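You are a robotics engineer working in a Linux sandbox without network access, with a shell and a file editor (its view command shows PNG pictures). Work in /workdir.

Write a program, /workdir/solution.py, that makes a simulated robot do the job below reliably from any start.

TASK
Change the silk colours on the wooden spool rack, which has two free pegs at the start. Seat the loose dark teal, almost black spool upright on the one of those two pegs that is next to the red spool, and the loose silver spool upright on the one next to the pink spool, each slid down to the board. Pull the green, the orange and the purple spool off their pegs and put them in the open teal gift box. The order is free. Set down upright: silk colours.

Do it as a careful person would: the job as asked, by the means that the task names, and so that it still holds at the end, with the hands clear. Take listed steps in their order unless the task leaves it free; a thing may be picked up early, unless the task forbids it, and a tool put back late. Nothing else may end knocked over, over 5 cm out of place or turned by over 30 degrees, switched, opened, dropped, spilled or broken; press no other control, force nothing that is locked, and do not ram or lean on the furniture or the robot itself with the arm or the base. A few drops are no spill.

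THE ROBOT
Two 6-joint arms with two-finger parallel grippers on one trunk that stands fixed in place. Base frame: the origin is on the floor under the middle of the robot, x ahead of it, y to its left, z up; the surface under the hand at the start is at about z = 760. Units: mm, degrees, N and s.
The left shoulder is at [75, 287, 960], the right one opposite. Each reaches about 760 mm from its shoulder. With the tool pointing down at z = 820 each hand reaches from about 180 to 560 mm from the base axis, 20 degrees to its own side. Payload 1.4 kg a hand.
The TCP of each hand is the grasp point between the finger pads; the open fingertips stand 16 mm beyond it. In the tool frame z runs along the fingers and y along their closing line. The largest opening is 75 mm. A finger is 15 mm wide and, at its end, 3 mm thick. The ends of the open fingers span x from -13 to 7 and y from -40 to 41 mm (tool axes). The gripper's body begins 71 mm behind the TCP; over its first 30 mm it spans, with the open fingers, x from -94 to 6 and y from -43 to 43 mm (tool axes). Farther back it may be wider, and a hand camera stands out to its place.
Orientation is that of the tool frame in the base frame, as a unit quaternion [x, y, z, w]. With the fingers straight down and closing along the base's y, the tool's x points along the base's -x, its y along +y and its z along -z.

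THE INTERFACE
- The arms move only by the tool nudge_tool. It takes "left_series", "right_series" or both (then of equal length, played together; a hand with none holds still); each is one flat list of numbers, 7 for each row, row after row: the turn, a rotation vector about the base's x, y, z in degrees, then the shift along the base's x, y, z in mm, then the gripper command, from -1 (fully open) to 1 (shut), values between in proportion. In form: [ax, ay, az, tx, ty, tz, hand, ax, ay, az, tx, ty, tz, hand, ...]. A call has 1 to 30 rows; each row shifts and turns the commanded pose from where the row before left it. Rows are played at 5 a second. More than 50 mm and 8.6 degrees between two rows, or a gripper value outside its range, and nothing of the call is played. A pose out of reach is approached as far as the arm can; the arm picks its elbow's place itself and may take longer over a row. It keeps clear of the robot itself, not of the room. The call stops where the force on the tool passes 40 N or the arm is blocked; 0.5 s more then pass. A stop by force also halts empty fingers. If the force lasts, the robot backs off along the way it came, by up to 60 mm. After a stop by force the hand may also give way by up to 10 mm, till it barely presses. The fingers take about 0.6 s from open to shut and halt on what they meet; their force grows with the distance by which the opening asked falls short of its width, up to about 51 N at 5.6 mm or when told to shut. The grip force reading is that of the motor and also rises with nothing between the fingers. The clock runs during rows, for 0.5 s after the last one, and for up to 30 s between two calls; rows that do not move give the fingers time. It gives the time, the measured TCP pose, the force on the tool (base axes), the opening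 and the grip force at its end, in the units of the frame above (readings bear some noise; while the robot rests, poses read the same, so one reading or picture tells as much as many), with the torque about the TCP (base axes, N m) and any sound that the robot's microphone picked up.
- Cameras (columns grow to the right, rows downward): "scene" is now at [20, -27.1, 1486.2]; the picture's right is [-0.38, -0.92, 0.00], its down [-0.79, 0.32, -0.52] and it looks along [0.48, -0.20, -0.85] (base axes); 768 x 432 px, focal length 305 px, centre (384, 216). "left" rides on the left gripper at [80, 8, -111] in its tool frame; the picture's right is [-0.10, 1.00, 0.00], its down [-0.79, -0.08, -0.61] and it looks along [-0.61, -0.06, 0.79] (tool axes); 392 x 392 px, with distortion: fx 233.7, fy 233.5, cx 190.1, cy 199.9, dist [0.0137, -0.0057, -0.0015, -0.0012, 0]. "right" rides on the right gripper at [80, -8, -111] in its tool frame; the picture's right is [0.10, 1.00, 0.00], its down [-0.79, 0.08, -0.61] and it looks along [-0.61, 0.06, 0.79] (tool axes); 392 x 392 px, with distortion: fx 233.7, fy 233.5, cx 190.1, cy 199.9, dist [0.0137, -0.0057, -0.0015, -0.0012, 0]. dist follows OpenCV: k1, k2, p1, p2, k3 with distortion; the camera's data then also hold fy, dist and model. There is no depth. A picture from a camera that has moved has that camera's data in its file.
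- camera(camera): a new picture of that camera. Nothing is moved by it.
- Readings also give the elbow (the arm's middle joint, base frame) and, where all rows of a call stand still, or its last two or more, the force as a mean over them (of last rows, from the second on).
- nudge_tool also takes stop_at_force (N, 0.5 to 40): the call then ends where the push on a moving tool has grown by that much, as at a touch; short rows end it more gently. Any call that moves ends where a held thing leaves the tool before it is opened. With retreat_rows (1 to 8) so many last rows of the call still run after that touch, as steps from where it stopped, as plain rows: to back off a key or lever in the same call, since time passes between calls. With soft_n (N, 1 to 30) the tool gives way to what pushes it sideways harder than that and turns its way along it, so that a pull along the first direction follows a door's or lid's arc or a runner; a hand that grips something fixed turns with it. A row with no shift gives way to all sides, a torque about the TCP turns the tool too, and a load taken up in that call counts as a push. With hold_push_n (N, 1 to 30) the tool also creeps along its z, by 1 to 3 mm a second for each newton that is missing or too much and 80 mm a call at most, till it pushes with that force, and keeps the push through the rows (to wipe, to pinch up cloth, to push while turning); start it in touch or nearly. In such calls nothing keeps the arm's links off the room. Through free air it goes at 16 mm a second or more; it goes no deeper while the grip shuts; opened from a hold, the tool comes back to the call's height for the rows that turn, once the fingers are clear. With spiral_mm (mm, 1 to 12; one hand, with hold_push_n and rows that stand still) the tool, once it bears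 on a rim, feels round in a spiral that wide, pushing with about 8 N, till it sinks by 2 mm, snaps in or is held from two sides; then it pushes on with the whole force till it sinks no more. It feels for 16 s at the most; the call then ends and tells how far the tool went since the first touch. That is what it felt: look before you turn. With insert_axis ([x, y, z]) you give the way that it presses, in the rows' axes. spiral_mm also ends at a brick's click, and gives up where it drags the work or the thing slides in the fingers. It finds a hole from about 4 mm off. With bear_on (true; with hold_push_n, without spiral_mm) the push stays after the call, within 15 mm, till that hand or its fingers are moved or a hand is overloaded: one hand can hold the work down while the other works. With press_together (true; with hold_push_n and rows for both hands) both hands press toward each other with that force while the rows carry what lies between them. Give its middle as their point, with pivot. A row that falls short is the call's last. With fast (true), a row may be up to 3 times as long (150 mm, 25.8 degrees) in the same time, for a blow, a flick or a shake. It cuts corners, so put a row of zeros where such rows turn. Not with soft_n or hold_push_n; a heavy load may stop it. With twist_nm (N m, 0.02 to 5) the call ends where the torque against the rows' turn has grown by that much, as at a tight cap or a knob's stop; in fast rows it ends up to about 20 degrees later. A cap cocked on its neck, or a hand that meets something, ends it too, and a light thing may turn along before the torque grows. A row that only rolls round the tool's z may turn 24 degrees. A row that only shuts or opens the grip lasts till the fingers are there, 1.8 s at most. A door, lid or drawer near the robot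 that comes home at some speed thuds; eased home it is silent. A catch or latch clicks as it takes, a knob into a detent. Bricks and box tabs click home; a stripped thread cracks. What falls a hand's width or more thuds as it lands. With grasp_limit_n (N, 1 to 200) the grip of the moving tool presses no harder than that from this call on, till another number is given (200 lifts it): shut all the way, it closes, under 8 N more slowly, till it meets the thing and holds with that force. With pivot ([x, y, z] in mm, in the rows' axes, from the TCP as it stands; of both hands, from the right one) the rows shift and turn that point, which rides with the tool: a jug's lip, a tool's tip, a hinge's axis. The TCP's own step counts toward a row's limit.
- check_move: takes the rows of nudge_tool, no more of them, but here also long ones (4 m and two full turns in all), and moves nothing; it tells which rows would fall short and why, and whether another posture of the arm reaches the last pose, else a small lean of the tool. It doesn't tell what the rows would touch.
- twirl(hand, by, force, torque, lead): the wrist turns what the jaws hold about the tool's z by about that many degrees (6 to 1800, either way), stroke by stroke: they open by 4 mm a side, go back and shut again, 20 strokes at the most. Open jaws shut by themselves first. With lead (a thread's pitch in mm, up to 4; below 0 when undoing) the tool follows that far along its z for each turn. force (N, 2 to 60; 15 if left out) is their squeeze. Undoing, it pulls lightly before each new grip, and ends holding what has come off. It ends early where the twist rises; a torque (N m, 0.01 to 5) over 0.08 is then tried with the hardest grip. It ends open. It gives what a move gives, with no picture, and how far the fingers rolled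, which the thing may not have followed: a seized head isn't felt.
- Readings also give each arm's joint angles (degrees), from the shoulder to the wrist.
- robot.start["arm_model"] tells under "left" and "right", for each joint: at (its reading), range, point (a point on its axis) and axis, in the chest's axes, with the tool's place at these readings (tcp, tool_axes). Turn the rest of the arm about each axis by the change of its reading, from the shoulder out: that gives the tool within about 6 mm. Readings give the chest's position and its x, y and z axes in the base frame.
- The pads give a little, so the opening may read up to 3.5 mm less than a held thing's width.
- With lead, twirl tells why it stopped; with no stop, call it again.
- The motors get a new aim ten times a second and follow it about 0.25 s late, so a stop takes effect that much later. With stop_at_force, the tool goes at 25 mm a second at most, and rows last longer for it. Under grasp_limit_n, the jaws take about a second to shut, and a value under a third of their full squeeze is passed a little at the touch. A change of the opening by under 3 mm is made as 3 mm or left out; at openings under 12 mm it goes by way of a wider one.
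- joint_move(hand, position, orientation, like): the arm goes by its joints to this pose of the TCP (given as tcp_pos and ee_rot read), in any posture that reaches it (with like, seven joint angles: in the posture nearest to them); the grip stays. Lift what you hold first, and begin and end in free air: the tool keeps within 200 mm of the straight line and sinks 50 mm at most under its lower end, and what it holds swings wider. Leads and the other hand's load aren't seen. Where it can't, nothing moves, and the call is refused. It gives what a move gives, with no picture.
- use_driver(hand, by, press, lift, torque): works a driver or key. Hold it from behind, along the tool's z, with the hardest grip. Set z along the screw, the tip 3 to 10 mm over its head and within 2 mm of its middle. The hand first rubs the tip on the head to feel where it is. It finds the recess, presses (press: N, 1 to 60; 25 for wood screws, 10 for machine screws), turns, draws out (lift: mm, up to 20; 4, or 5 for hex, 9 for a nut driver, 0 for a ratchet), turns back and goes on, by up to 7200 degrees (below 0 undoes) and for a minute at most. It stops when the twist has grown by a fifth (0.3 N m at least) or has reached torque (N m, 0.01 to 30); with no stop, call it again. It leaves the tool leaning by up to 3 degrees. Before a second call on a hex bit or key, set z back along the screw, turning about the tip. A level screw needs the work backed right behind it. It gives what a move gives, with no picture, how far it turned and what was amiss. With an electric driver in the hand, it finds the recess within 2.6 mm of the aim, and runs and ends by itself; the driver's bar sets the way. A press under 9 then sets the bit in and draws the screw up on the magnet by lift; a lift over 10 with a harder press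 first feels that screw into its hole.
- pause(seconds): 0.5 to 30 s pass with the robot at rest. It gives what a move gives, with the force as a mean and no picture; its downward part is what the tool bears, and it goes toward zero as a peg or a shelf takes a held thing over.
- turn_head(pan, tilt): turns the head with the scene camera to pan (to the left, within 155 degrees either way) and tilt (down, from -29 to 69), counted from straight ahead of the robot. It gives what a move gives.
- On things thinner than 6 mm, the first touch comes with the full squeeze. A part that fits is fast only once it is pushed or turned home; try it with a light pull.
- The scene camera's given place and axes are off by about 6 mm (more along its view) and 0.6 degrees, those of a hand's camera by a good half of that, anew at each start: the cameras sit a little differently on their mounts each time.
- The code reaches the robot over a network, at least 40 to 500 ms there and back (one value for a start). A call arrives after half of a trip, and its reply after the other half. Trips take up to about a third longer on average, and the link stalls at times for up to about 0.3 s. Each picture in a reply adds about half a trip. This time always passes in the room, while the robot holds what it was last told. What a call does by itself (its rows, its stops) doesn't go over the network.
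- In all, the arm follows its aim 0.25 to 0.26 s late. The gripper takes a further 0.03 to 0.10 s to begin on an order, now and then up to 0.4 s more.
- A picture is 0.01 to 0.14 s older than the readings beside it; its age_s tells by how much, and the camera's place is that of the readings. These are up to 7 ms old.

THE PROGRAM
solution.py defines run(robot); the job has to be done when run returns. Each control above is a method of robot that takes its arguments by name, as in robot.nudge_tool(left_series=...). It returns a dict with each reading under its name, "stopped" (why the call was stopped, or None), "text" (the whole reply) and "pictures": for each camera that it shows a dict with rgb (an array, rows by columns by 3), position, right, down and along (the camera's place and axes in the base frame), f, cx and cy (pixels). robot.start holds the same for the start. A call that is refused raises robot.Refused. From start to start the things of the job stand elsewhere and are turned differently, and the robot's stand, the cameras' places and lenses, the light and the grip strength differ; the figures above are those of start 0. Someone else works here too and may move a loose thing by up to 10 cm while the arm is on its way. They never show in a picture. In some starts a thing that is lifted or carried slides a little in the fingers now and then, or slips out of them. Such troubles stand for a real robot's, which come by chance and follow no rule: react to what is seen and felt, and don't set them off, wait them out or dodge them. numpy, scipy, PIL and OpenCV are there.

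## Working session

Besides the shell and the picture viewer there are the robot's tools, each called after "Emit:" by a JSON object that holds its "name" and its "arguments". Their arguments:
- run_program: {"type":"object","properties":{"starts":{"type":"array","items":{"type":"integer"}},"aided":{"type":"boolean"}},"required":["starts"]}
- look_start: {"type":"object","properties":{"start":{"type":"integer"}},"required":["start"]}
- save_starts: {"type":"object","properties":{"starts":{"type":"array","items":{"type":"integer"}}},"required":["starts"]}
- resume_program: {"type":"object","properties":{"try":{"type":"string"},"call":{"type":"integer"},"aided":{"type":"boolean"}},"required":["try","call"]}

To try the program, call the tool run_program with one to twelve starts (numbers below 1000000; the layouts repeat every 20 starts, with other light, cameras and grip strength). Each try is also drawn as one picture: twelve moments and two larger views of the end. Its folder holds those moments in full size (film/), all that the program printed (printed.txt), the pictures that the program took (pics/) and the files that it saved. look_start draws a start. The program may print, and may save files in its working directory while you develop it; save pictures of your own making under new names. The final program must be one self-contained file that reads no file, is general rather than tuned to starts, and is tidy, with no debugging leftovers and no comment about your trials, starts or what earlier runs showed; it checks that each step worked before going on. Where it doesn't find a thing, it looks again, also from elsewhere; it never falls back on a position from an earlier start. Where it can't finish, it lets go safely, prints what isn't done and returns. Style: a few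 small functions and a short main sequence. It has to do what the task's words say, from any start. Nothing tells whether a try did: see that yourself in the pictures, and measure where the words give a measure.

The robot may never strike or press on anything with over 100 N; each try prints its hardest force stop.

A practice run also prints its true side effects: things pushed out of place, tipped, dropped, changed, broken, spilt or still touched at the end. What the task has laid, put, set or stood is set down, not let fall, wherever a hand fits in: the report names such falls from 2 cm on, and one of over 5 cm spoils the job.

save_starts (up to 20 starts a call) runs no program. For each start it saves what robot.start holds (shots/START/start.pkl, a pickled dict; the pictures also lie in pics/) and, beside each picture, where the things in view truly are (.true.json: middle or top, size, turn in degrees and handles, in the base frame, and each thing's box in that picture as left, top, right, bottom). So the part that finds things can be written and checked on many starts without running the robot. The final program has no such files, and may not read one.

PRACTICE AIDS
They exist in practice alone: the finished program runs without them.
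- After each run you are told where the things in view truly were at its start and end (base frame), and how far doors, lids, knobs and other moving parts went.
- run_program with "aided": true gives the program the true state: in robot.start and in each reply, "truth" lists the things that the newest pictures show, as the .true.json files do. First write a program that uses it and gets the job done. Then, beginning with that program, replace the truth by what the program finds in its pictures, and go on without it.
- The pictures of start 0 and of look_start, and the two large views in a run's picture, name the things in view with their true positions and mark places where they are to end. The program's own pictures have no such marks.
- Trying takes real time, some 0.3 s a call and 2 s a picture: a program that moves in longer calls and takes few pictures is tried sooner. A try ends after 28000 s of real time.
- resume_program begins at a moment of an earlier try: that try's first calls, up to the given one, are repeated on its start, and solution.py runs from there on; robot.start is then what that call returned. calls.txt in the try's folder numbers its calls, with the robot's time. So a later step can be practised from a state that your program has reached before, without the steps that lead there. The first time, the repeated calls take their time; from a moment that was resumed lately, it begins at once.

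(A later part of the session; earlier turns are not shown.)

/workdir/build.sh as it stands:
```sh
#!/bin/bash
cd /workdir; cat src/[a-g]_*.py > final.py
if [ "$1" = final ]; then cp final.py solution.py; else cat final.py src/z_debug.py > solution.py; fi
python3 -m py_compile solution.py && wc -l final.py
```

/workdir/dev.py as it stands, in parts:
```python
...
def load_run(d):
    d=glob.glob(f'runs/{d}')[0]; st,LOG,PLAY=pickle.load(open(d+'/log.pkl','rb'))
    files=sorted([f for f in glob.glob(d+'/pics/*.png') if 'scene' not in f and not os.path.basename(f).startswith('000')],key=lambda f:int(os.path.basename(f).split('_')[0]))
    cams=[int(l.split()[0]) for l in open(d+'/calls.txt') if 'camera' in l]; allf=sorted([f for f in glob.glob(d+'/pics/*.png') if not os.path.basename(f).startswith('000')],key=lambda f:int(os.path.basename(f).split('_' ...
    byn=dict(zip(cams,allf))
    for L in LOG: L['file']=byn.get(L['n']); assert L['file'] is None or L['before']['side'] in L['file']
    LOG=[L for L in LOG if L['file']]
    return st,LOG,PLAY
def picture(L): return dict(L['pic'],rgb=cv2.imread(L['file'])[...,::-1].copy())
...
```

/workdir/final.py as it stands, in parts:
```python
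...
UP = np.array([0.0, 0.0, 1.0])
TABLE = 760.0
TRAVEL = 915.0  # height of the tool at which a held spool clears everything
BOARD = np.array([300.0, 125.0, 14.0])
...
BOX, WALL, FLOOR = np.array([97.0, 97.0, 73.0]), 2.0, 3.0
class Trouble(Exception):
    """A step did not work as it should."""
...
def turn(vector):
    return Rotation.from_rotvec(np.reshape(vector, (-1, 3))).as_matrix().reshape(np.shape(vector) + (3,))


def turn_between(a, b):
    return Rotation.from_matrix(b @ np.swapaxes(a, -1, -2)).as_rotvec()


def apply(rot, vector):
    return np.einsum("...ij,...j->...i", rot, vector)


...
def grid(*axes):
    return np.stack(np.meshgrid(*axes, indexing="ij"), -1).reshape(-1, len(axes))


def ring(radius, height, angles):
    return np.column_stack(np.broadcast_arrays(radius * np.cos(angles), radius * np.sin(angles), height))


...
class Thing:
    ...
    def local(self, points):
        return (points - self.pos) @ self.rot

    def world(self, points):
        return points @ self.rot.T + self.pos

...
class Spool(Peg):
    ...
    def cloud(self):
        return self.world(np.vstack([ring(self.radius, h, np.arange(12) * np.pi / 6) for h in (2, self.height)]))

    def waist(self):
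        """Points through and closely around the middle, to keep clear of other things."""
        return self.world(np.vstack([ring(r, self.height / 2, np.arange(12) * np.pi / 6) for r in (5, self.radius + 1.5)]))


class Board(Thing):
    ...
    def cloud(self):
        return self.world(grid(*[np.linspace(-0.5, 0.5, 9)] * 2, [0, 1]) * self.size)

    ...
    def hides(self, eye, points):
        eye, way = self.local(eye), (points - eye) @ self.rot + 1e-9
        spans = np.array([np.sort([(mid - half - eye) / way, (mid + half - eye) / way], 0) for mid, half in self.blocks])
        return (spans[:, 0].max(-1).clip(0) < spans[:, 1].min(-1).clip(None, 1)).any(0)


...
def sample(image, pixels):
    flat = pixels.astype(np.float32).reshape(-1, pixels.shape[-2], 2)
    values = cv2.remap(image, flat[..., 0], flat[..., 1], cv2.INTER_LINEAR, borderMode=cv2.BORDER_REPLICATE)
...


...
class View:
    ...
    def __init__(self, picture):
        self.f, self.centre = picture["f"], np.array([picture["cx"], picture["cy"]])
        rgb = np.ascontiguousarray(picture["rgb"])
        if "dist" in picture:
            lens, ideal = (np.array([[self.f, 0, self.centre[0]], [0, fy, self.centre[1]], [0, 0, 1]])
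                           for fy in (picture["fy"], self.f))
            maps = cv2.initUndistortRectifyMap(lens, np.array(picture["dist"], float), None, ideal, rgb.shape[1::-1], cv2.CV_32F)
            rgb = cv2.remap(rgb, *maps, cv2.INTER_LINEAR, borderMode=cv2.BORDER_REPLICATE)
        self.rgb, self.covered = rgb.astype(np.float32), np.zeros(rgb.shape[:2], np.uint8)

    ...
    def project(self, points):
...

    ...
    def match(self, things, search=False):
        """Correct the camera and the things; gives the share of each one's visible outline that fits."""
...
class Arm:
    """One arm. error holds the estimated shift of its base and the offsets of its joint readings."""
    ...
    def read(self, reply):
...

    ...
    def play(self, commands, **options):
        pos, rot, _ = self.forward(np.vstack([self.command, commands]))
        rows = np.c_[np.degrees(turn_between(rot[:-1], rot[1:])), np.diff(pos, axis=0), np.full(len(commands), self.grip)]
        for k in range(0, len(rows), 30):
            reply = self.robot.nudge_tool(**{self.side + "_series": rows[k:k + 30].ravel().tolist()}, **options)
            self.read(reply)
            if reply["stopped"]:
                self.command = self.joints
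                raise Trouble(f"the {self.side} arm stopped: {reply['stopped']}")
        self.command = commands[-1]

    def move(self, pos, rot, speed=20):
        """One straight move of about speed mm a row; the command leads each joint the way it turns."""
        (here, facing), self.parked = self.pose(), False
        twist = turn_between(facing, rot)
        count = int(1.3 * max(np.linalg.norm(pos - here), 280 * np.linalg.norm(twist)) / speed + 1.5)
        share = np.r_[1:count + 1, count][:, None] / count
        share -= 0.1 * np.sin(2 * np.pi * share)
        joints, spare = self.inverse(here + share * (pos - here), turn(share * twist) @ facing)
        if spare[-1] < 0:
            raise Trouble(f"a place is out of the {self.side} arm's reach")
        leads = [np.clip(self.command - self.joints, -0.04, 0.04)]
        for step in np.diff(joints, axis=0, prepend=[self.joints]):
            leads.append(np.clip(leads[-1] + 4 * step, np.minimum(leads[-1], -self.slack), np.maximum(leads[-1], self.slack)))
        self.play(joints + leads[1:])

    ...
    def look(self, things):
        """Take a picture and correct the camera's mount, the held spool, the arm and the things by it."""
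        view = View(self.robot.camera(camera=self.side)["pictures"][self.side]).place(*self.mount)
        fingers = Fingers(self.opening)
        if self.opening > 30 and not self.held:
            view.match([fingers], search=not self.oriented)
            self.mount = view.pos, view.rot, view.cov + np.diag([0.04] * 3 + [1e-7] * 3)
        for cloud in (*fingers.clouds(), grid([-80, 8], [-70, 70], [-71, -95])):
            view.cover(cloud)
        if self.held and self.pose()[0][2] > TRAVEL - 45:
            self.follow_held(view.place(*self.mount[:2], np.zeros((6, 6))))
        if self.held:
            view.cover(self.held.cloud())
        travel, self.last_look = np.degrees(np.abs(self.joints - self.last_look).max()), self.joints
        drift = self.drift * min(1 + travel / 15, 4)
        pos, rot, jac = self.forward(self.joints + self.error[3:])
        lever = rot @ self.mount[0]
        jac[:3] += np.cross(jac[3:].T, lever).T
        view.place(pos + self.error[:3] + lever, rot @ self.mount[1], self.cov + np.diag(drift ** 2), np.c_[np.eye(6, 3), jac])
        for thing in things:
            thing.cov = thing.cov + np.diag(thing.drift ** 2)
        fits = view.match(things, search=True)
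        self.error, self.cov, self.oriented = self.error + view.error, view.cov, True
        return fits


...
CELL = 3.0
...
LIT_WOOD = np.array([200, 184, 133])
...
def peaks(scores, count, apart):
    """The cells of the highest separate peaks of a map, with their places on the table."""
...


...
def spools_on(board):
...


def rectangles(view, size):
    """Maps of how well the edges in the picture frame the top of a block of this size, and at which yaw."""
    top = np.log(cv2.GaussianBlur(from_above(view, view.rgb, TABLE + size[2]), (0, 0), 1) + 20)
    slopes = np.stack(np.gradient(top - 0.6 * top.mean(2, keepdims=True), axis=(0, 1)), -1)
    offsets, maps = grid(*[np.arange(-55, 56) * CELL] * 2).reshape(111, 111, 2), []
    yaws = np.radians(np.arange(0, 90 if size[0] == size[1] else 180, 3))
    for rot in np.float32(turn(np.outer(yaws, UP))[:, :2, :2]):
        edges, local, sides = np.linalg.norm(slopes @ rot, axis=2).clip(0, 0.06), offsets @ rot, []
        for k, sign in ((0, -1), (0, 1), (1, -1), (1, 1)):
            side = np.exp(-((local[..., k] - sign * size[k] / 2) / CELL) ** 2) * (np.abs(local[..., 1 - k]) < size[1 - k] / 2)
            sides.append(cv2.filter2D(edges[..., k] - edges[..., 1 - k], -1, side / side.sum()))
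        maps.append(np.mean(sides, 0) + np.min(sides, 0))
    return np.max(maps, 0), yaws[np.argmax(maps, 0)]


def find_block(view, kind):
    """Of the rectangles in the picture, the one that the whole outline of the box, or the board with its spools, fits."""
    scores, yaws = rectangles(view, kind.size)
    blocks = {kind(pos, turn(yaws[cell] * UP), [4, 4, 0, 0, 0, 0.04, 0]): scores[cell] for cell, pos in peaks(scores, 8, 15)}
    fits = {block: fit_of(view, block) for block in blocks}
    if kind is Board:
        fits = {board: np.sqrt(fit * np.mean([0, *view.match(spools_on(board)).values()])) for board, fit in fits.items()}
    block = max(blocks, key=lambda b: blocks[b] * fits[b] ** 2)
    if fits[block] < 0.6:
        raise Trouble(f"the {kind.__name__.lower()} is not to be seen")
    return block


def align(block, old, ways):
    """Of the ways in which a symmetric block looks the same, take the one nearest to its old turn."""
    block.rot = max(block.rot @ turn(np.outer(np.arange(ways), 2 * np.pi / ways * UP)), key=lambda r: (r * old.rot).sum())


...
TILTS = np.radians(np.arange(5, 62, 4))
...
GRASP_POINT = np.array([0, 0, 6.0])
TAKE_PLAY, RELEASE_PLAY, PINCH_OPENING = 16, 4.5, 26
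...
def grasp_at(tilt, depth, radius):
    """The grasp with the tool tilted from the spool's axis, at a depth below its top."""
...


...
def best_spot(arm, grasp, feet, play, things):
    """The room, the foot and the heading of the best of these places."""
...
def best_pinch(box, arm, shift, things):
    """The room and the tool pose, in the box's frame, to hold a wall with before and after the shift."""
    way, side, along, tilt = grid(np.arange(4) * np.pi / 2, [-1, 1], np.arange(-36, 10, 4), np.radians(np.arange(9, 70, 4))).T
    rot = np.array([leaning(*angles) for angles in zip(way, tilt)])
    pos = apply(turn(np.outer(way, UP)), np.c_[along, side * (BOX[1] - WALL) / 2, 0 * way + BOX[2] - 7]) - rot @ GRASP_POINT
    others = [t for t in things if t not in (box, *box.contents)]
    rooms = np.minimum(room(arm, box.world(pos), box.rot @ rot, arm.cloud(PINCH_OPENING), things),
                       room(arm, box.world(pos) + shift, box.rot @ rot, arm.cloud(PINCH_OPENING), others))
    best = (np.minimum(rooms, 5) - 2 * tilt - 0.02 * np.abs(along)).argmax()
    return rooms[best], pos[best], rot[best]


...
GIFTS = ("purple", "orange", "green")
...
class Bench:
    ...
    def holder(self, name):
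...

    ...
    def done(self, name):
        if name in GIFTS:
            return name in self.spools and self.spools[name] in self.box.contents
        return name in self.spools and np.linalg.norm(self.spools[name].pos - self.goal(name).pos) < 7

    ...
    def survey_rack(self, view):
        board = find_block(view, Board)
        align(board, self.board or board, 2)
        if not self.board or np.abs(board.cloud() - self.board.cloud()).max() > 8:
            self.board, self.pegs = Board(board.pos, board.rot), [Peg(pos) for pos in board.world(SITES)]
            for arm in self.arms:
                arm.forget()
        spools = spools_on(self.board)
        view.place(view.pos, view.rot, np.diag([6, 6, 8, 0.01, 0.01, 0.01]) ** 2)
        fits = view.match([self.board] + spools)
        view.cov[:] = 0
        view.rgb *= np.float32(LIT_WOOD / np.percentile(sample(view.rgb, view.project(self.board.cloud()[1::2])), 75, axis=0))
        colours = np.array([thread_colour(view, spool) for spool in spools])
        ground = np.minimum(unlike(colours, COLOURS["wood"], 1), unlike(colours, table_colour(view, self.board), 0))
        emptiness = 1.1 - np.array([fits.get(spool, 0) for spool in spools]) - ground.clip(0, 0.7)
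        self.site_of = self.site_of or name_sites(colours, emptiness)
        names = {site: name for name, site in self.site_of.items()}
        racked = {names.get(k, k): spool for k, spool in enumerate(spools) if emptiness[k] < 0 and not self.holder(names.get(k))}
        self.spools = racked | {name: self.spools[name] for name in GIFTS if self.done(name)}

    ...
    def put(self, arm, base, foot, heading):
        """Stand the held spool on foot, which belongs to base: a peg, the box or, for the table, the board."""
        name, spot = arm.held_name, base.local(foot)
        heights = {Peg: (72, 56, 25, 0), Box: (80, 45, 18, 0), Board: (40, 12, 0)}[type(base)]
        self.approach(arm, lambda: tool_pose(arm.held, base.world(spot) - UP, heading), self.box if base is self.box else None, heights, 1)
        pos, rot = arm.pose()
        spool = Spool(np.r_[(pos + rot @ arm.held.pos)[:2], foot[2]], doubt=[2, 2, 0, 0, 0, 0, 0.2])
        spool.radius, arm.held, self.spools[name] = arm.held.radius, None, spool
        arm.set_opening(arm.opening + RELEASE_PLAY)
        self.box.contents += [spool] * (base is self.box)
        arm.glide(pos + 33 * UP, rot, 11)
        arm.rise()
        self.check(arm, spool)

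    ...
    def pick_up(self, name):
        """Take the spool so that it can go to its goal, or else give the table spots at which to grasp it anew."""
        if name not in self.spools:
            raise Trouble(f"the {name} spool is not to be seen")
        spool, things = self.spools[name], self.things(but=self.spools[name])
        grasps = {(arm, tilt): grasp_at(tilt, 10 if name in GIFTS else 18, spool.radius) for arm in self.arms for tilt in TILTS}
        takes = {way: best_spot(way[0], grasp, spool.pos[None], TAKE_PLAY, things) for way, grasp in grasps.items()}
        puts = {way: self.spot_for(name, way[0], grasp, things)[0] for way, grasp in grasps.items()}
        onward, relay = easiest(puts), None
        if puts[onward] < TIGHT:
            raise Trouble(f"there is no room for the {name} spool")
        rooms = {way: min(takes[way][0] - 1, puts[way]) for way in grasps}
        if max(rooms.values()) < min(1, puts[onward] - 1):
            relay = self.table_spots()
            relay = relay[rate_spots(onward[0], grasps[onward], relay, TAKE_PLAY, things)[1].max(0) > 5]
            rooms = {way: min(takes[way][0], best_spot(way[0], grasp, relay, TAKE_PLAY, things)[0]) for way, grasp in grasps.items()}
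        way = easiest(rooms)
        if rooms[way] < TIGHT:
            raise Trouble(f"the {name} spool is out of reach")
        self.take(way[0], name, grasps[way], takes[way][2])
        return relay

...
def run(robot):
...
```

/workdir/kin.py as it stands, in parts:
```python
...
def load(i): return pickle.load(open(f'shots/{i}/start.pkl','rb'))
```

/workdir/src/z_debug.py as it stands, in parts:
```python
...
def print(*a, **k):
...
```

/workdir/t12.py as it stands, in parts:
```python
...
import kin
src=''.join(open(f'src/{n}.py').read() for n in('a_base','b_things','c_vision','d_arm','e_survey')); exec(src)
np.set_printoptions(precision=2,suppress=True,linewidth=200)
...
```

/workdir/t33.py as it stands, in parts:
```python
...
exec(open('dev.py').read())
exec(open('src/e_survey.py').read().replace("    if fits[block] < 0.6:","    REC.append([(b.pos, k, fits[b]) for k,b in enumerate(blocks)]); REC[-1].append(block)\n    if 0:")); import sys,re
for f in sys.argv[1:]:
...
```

```bash
cd /workdir && cp -r src /tmp/src_024 && python3 - <<'E'
def sub(f,a,b):
    f='src/'+f+'.py'; s=open(f).read(); assert s.count(a)==1,(f,a,s.count(a)); open(f,'w').write(s.replace(a,b))
sub('g_task',"return name in self.spools and self.spools[name] in self.box.contents","return self.box is not None and self.spools.get(name) in self.box.contents")
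sub('b_things',"""        return self.world(np.vstack([ring(r, self.height / 2, np.arange(12) * np.pi / 6) for r in (5, self.radius + 1.5)]))""",
"""        return self.world(np.vstack([ring(r, self.height / 2, ALL_ROUND) for r in (5, self.radius + 1.5)]))""")
sub('b_things',"ring(self.radius, h, np.arange(12) * np.pi / 6)","ring(self.radius, h, ALL_ROUND)")
sub('a_base',"TABLE = 760.0\n","ALL_ROUND = np.arange(12) * np.pi / 6\nTABLE = 760.0\n")
sub('b_things',"""        spans = np.array([np.sort([(mid - half - eye) / way, (mid + half - eye) / way], 0) for mid, half in self.blocks])""",
"""        spans = np.sort([[(mid - half - eye) / way, (mid + half - eye) / way] for mid, half in self.blocks], 1)""")
sub('c_vision',"""            maps = cv2.initUndistortRectifyMap(lens, np.array(picture["dist"], float), None, ideal, rgb.shape[1::-1], cv2.CV_32F)""",
"""            distortion = np.array(picture["dist"], float)
            maps = cv2.initUndistortRectifyMap(lens, distortion, None, ideal, rgb.shape[1::-1], cv2.CV_32F)""")
sub('d_arm',"""        rows = np.c_[np.degrees(turn_between(rot[:-1], rot[1:])), np.diff(pos, axis=0), np.full(len(commands), self.grip)]""",
"""        turns, shifts = np.degrees(turn_between(rot[:-1], rot[1:])), np.diff(pos, axis=0)
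        rows = np.c_[turns, shifts, np.full(len(commands), self.grip)]""")
sub('d_arm',"""            leads.append(np.clip(leads[-1] + 4 * step, np.minimum(leads[-1], -self.slack), np.maximum(leads[-1], self.slack)))""",
"""            lead = leads[-1]
            leads.append(np.clip(lead + 4 * step, np.minimum(lead, -self.slack), np.maximum(lead, self.slack)))""")
sub('d_arm',"""        drift = self.drift * min(1 + travel / 15, 4)
""","""        cov = self.cov + np.diag((self.drift * min(1 + travel / 15, 4)) ** 2)
""")
sub('d_arm',"self.cov + np.diag(drift ** 2), np.c_","cov, np.c_")
sub('e_survey',"""            side = np.exp(-((local[..., k] - sign * size[k] / 2) / CELL) ** 2) * (np.abs(local[..., 1 - k]) < size[1 - k] / 2)""",
"""            across, along = local[..., k] - sign * size[k] / 2, local[..., 1 - k]
            side = np.exp(-(across / CELL) ** 2) * (np.abs(along) < size[1 - k] / 2)""")
sub('e_survey','"""Of the rectangles in the picture, the one that the whole outline of the box, or the board with its spools, fits."""','"""Of the rectangles in the picture, the one that the outline of the box, or of the filled rack, fits best."""')
sub('e_survey',"""    blocks = {kind(pos, turn(yaws[cell] * UP), [4, 4, 0, 0, 0, 0.04, 0]): scores[cell] for cell, pos in peaks(scores, 8, 15)}""",
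"""    blocks = {kind(pos, turn(yaws[cell] * UP), [4, 4, 0, 0, 0, 0.04, 0]): scores[cell]
              for cell, pos in peaks(scores, 8, 15)}""")
sub('e_survey',"""        fits = {board: np.sqrt(fit * np.mean([0, *view.match(spools_on(board)).values()])) for board, fit in fits.items()}""",
"""        for board in blocks:
            fits[board] = np.sqrt(fits[board] * np.mean([0, *view.match(spools_on(board)).values()]))""")
sub('e_survey',"""    block.rot = max(block.rot @ turn(np.outer(np.arange(ways), 2 * np.pi / ways * UP)), key=lambda r: (r * old.rot).sum())""",
"""    alike = block.rot @ turn(np.outer(np.arange(ways), 2 * np.pi / ways * UP))
    block.rot = max(alike, key=lambda rot: (rot * old.rot).sum())""")
sub('f_plan',"""    way, side, along, tilt = grid(np.arange(4) * np.pi / 2, [-1, 1], np.arange(-36, 10, 4), np.radians(np.arange(9, 70, 4))).T""",
"""    way, side, along, tilt = grid(ALL_ROUND[::3], [-1, 1], np.arange(-36, 10, 4), np.radians(np.arange(9, 70, 4))).T""")
sub('f_plan',"""    pos = apply(turn(np.outer(way, UP)), np.c_[along, side * (BOX[1] - WALL) / 2, 0 * way + BOX[2] - 7]) - rot @ GRASP_POINT""",
"""    on_wall = np.c_[along, side * (BOX[1] - WALL) / 2, np.full(len(way), BOX[2] - 7)]
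    pos = apply(turn(np.outer(way, UP)), on_wall) - rot @ GRASP_POINT""")
sub('g_task',"""        view.rgb *= np.float32(LIT_WOOD / np.percentile(sample(view.rgb, view.project(self.board.cloud()[1::2])), 75, axis=0))""",
"""        wood = sample(view.rgb, view.project(self.board.cloud()[1::2]))
        view.rgb *= np.float32(LIT_WOOD / np.percentile(wood, 75, axis=0))""")
sub('g_task',"""        racked = {names.get(k, k): spool for k, spool in enumerate(spools) if emptiness[k] < 0 and not self.holder(names.get(k))}""",
"""        racked = {names.get(k, k): spool for k, spool in enumerate(spools)
                  if emptiness[k] < 0 and not self.holder(names.get(k))}""")
sub('g_task',"""        name, spot = arm.held_name, base.local(foot)
""","""        name, spot, target = arm.held_name, base.local(foot), self.box if base is self.box else None
""")
sub('g_task',"heading), self.box if base is self.box else None, heights, 1)","heading), target, heights, last_tries=1)")
sub('g_task',"""        grasps = {(arm, tilt): grasp_at(tilt, 10 if name in GIFTS else 18, spool.radius) for arm in self.arms for tilt in TILTS}""",
"""        depth = 10 if name in GIFTS else 18
        grasps = {(arm, tilt): grasp_at(tilt, depth, spool.radius) for arm in self.arms for tilt in TILTS}""")
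sub('g_task',"""            rooms = {way: min(takes[way][0], best_spot(way[0], grasp, relay, TAKE_PLAY, things)[0]) for way, grasp in grasps.items()}""",
"""            rooms = {way: min(takes[way][0], best_spot(way[0], grasp, relay, TAKE_PLAY, things)[0])
                     for way, grasp in grasps.items()}""")
E
./build.sh; awk 'length>120{print FILENAME": "FNR": "length}' final.py
cat > t63.py <<'E'
# give-up paths with a fake robot that replays one real head picture
exec(open('dev.py').read())
import sys,io,contextlib,collections
d='runs/024_start120'; st,LOG,PLAY=load_run('024_start120'); scene=pickle.load(open(sorted(glob.glob(d+'/scene*.pkl'),key=lambda f:int(f.split('scene')[1][:-4]))[0],'rb'))
class R(Rb):
    class Refused(Exception): pass
    def turn_head(s,**k): pass
    def camera(s,camera):
        p=scene if camera=='scene' else dict(st['pictures'][camera])
        return dict(pictures={camera:dict(p,rgb=p['rgb']*0+90) if s.blind==camera or s.blind=='hands' and camera!='scene' else p})
def play(a,cmds,**k): a.joints=a.command=cmds[-1]; a.opening=(1-a.grip)*37.5
Arm.play=play; fb=find_block; cache={}
def quick(v,k):
    if mode=='nobox' and k is Box or mode=='boxlate' and k is Box and not cache.setdefault('n',[]).append(1) and len(cache['n'])<2: raise Trouble('the box is not to be seen')
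    key=(k,mode=='scene')
    if key not in cache:
        try: cache[key]=fb(v,k)
        except Trouble as t: cache[key]=t
    if isinstance(cache[key],Trouble): raise cache[key]
    return copy.deepcopy(cache[key])
find_block=quick
for mode in sys.argv[1:]:
    r=R(st); r.blind=mode; out=io.StringIO(); t=time.time()
    with contextlib.redirect_stdout(out): run(r)
    print(mode,round(time.time()-t),dict(collections.Counter(out.getvalue().strip().split('\n'))),flush=True)
E
export OMP_NUM_THREADS=1; (timeout 550 python3 t63.py scene nobox 2>&1 | tail -8 | cut -c1-700 & timeout 550 python3 t63.py boxlate hands 2>&1 | tail -8 | cut -c1-700; wait)
```

```text
1097 final.py
scene 5 {'Looking again, since the board is not to be seen': 240, 'Starting afresh, since the rack and the box were not found': 80, 'Not done: standing the teal spool in its place, standing the silver spool in its place, standing the purple spool in its place, standing the orange spool in its place, standing the green spool in its place': 1}
nobox 24 {'Looking again, since the box is not to be seen': 240, 'Starting afresh, since the rack and the box were not found': 80, 'Not done: standing the teal spool in its place, standing the silver spool in its place, standing the purple spool in its place, standing the orange spool in its place, standing the green spool in its place': 1}
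boxlate 78 {'Looking again, since the box is not to be seen': 1, 'Starting afresh, since the hand camera shows something else than expected': 64, 'Not done: standing the teal spool in its place, standing the silver spool in its place, standing the purple spool in its place, standing the orange spool in its place, standing the green spool in its place': 1}
hands 76 {'Starting afresh, since the hand camera shows something else than expected': 64, 'Not done: standing the teal spool in its place, standing the silver spool in its place, standing the purple spool in its place, standing the orange spool in its place, standing the green spool in its place': 1}
```

```bash
cd /workdir && pkill -f pack.py; ./build.sh final && cmp solution.py final.py && grep -n -i "truth\|open(\|pickle\|debug" solution.py; cp solution.py /tmp/final_025.py
```

```text
1097 final.py
```

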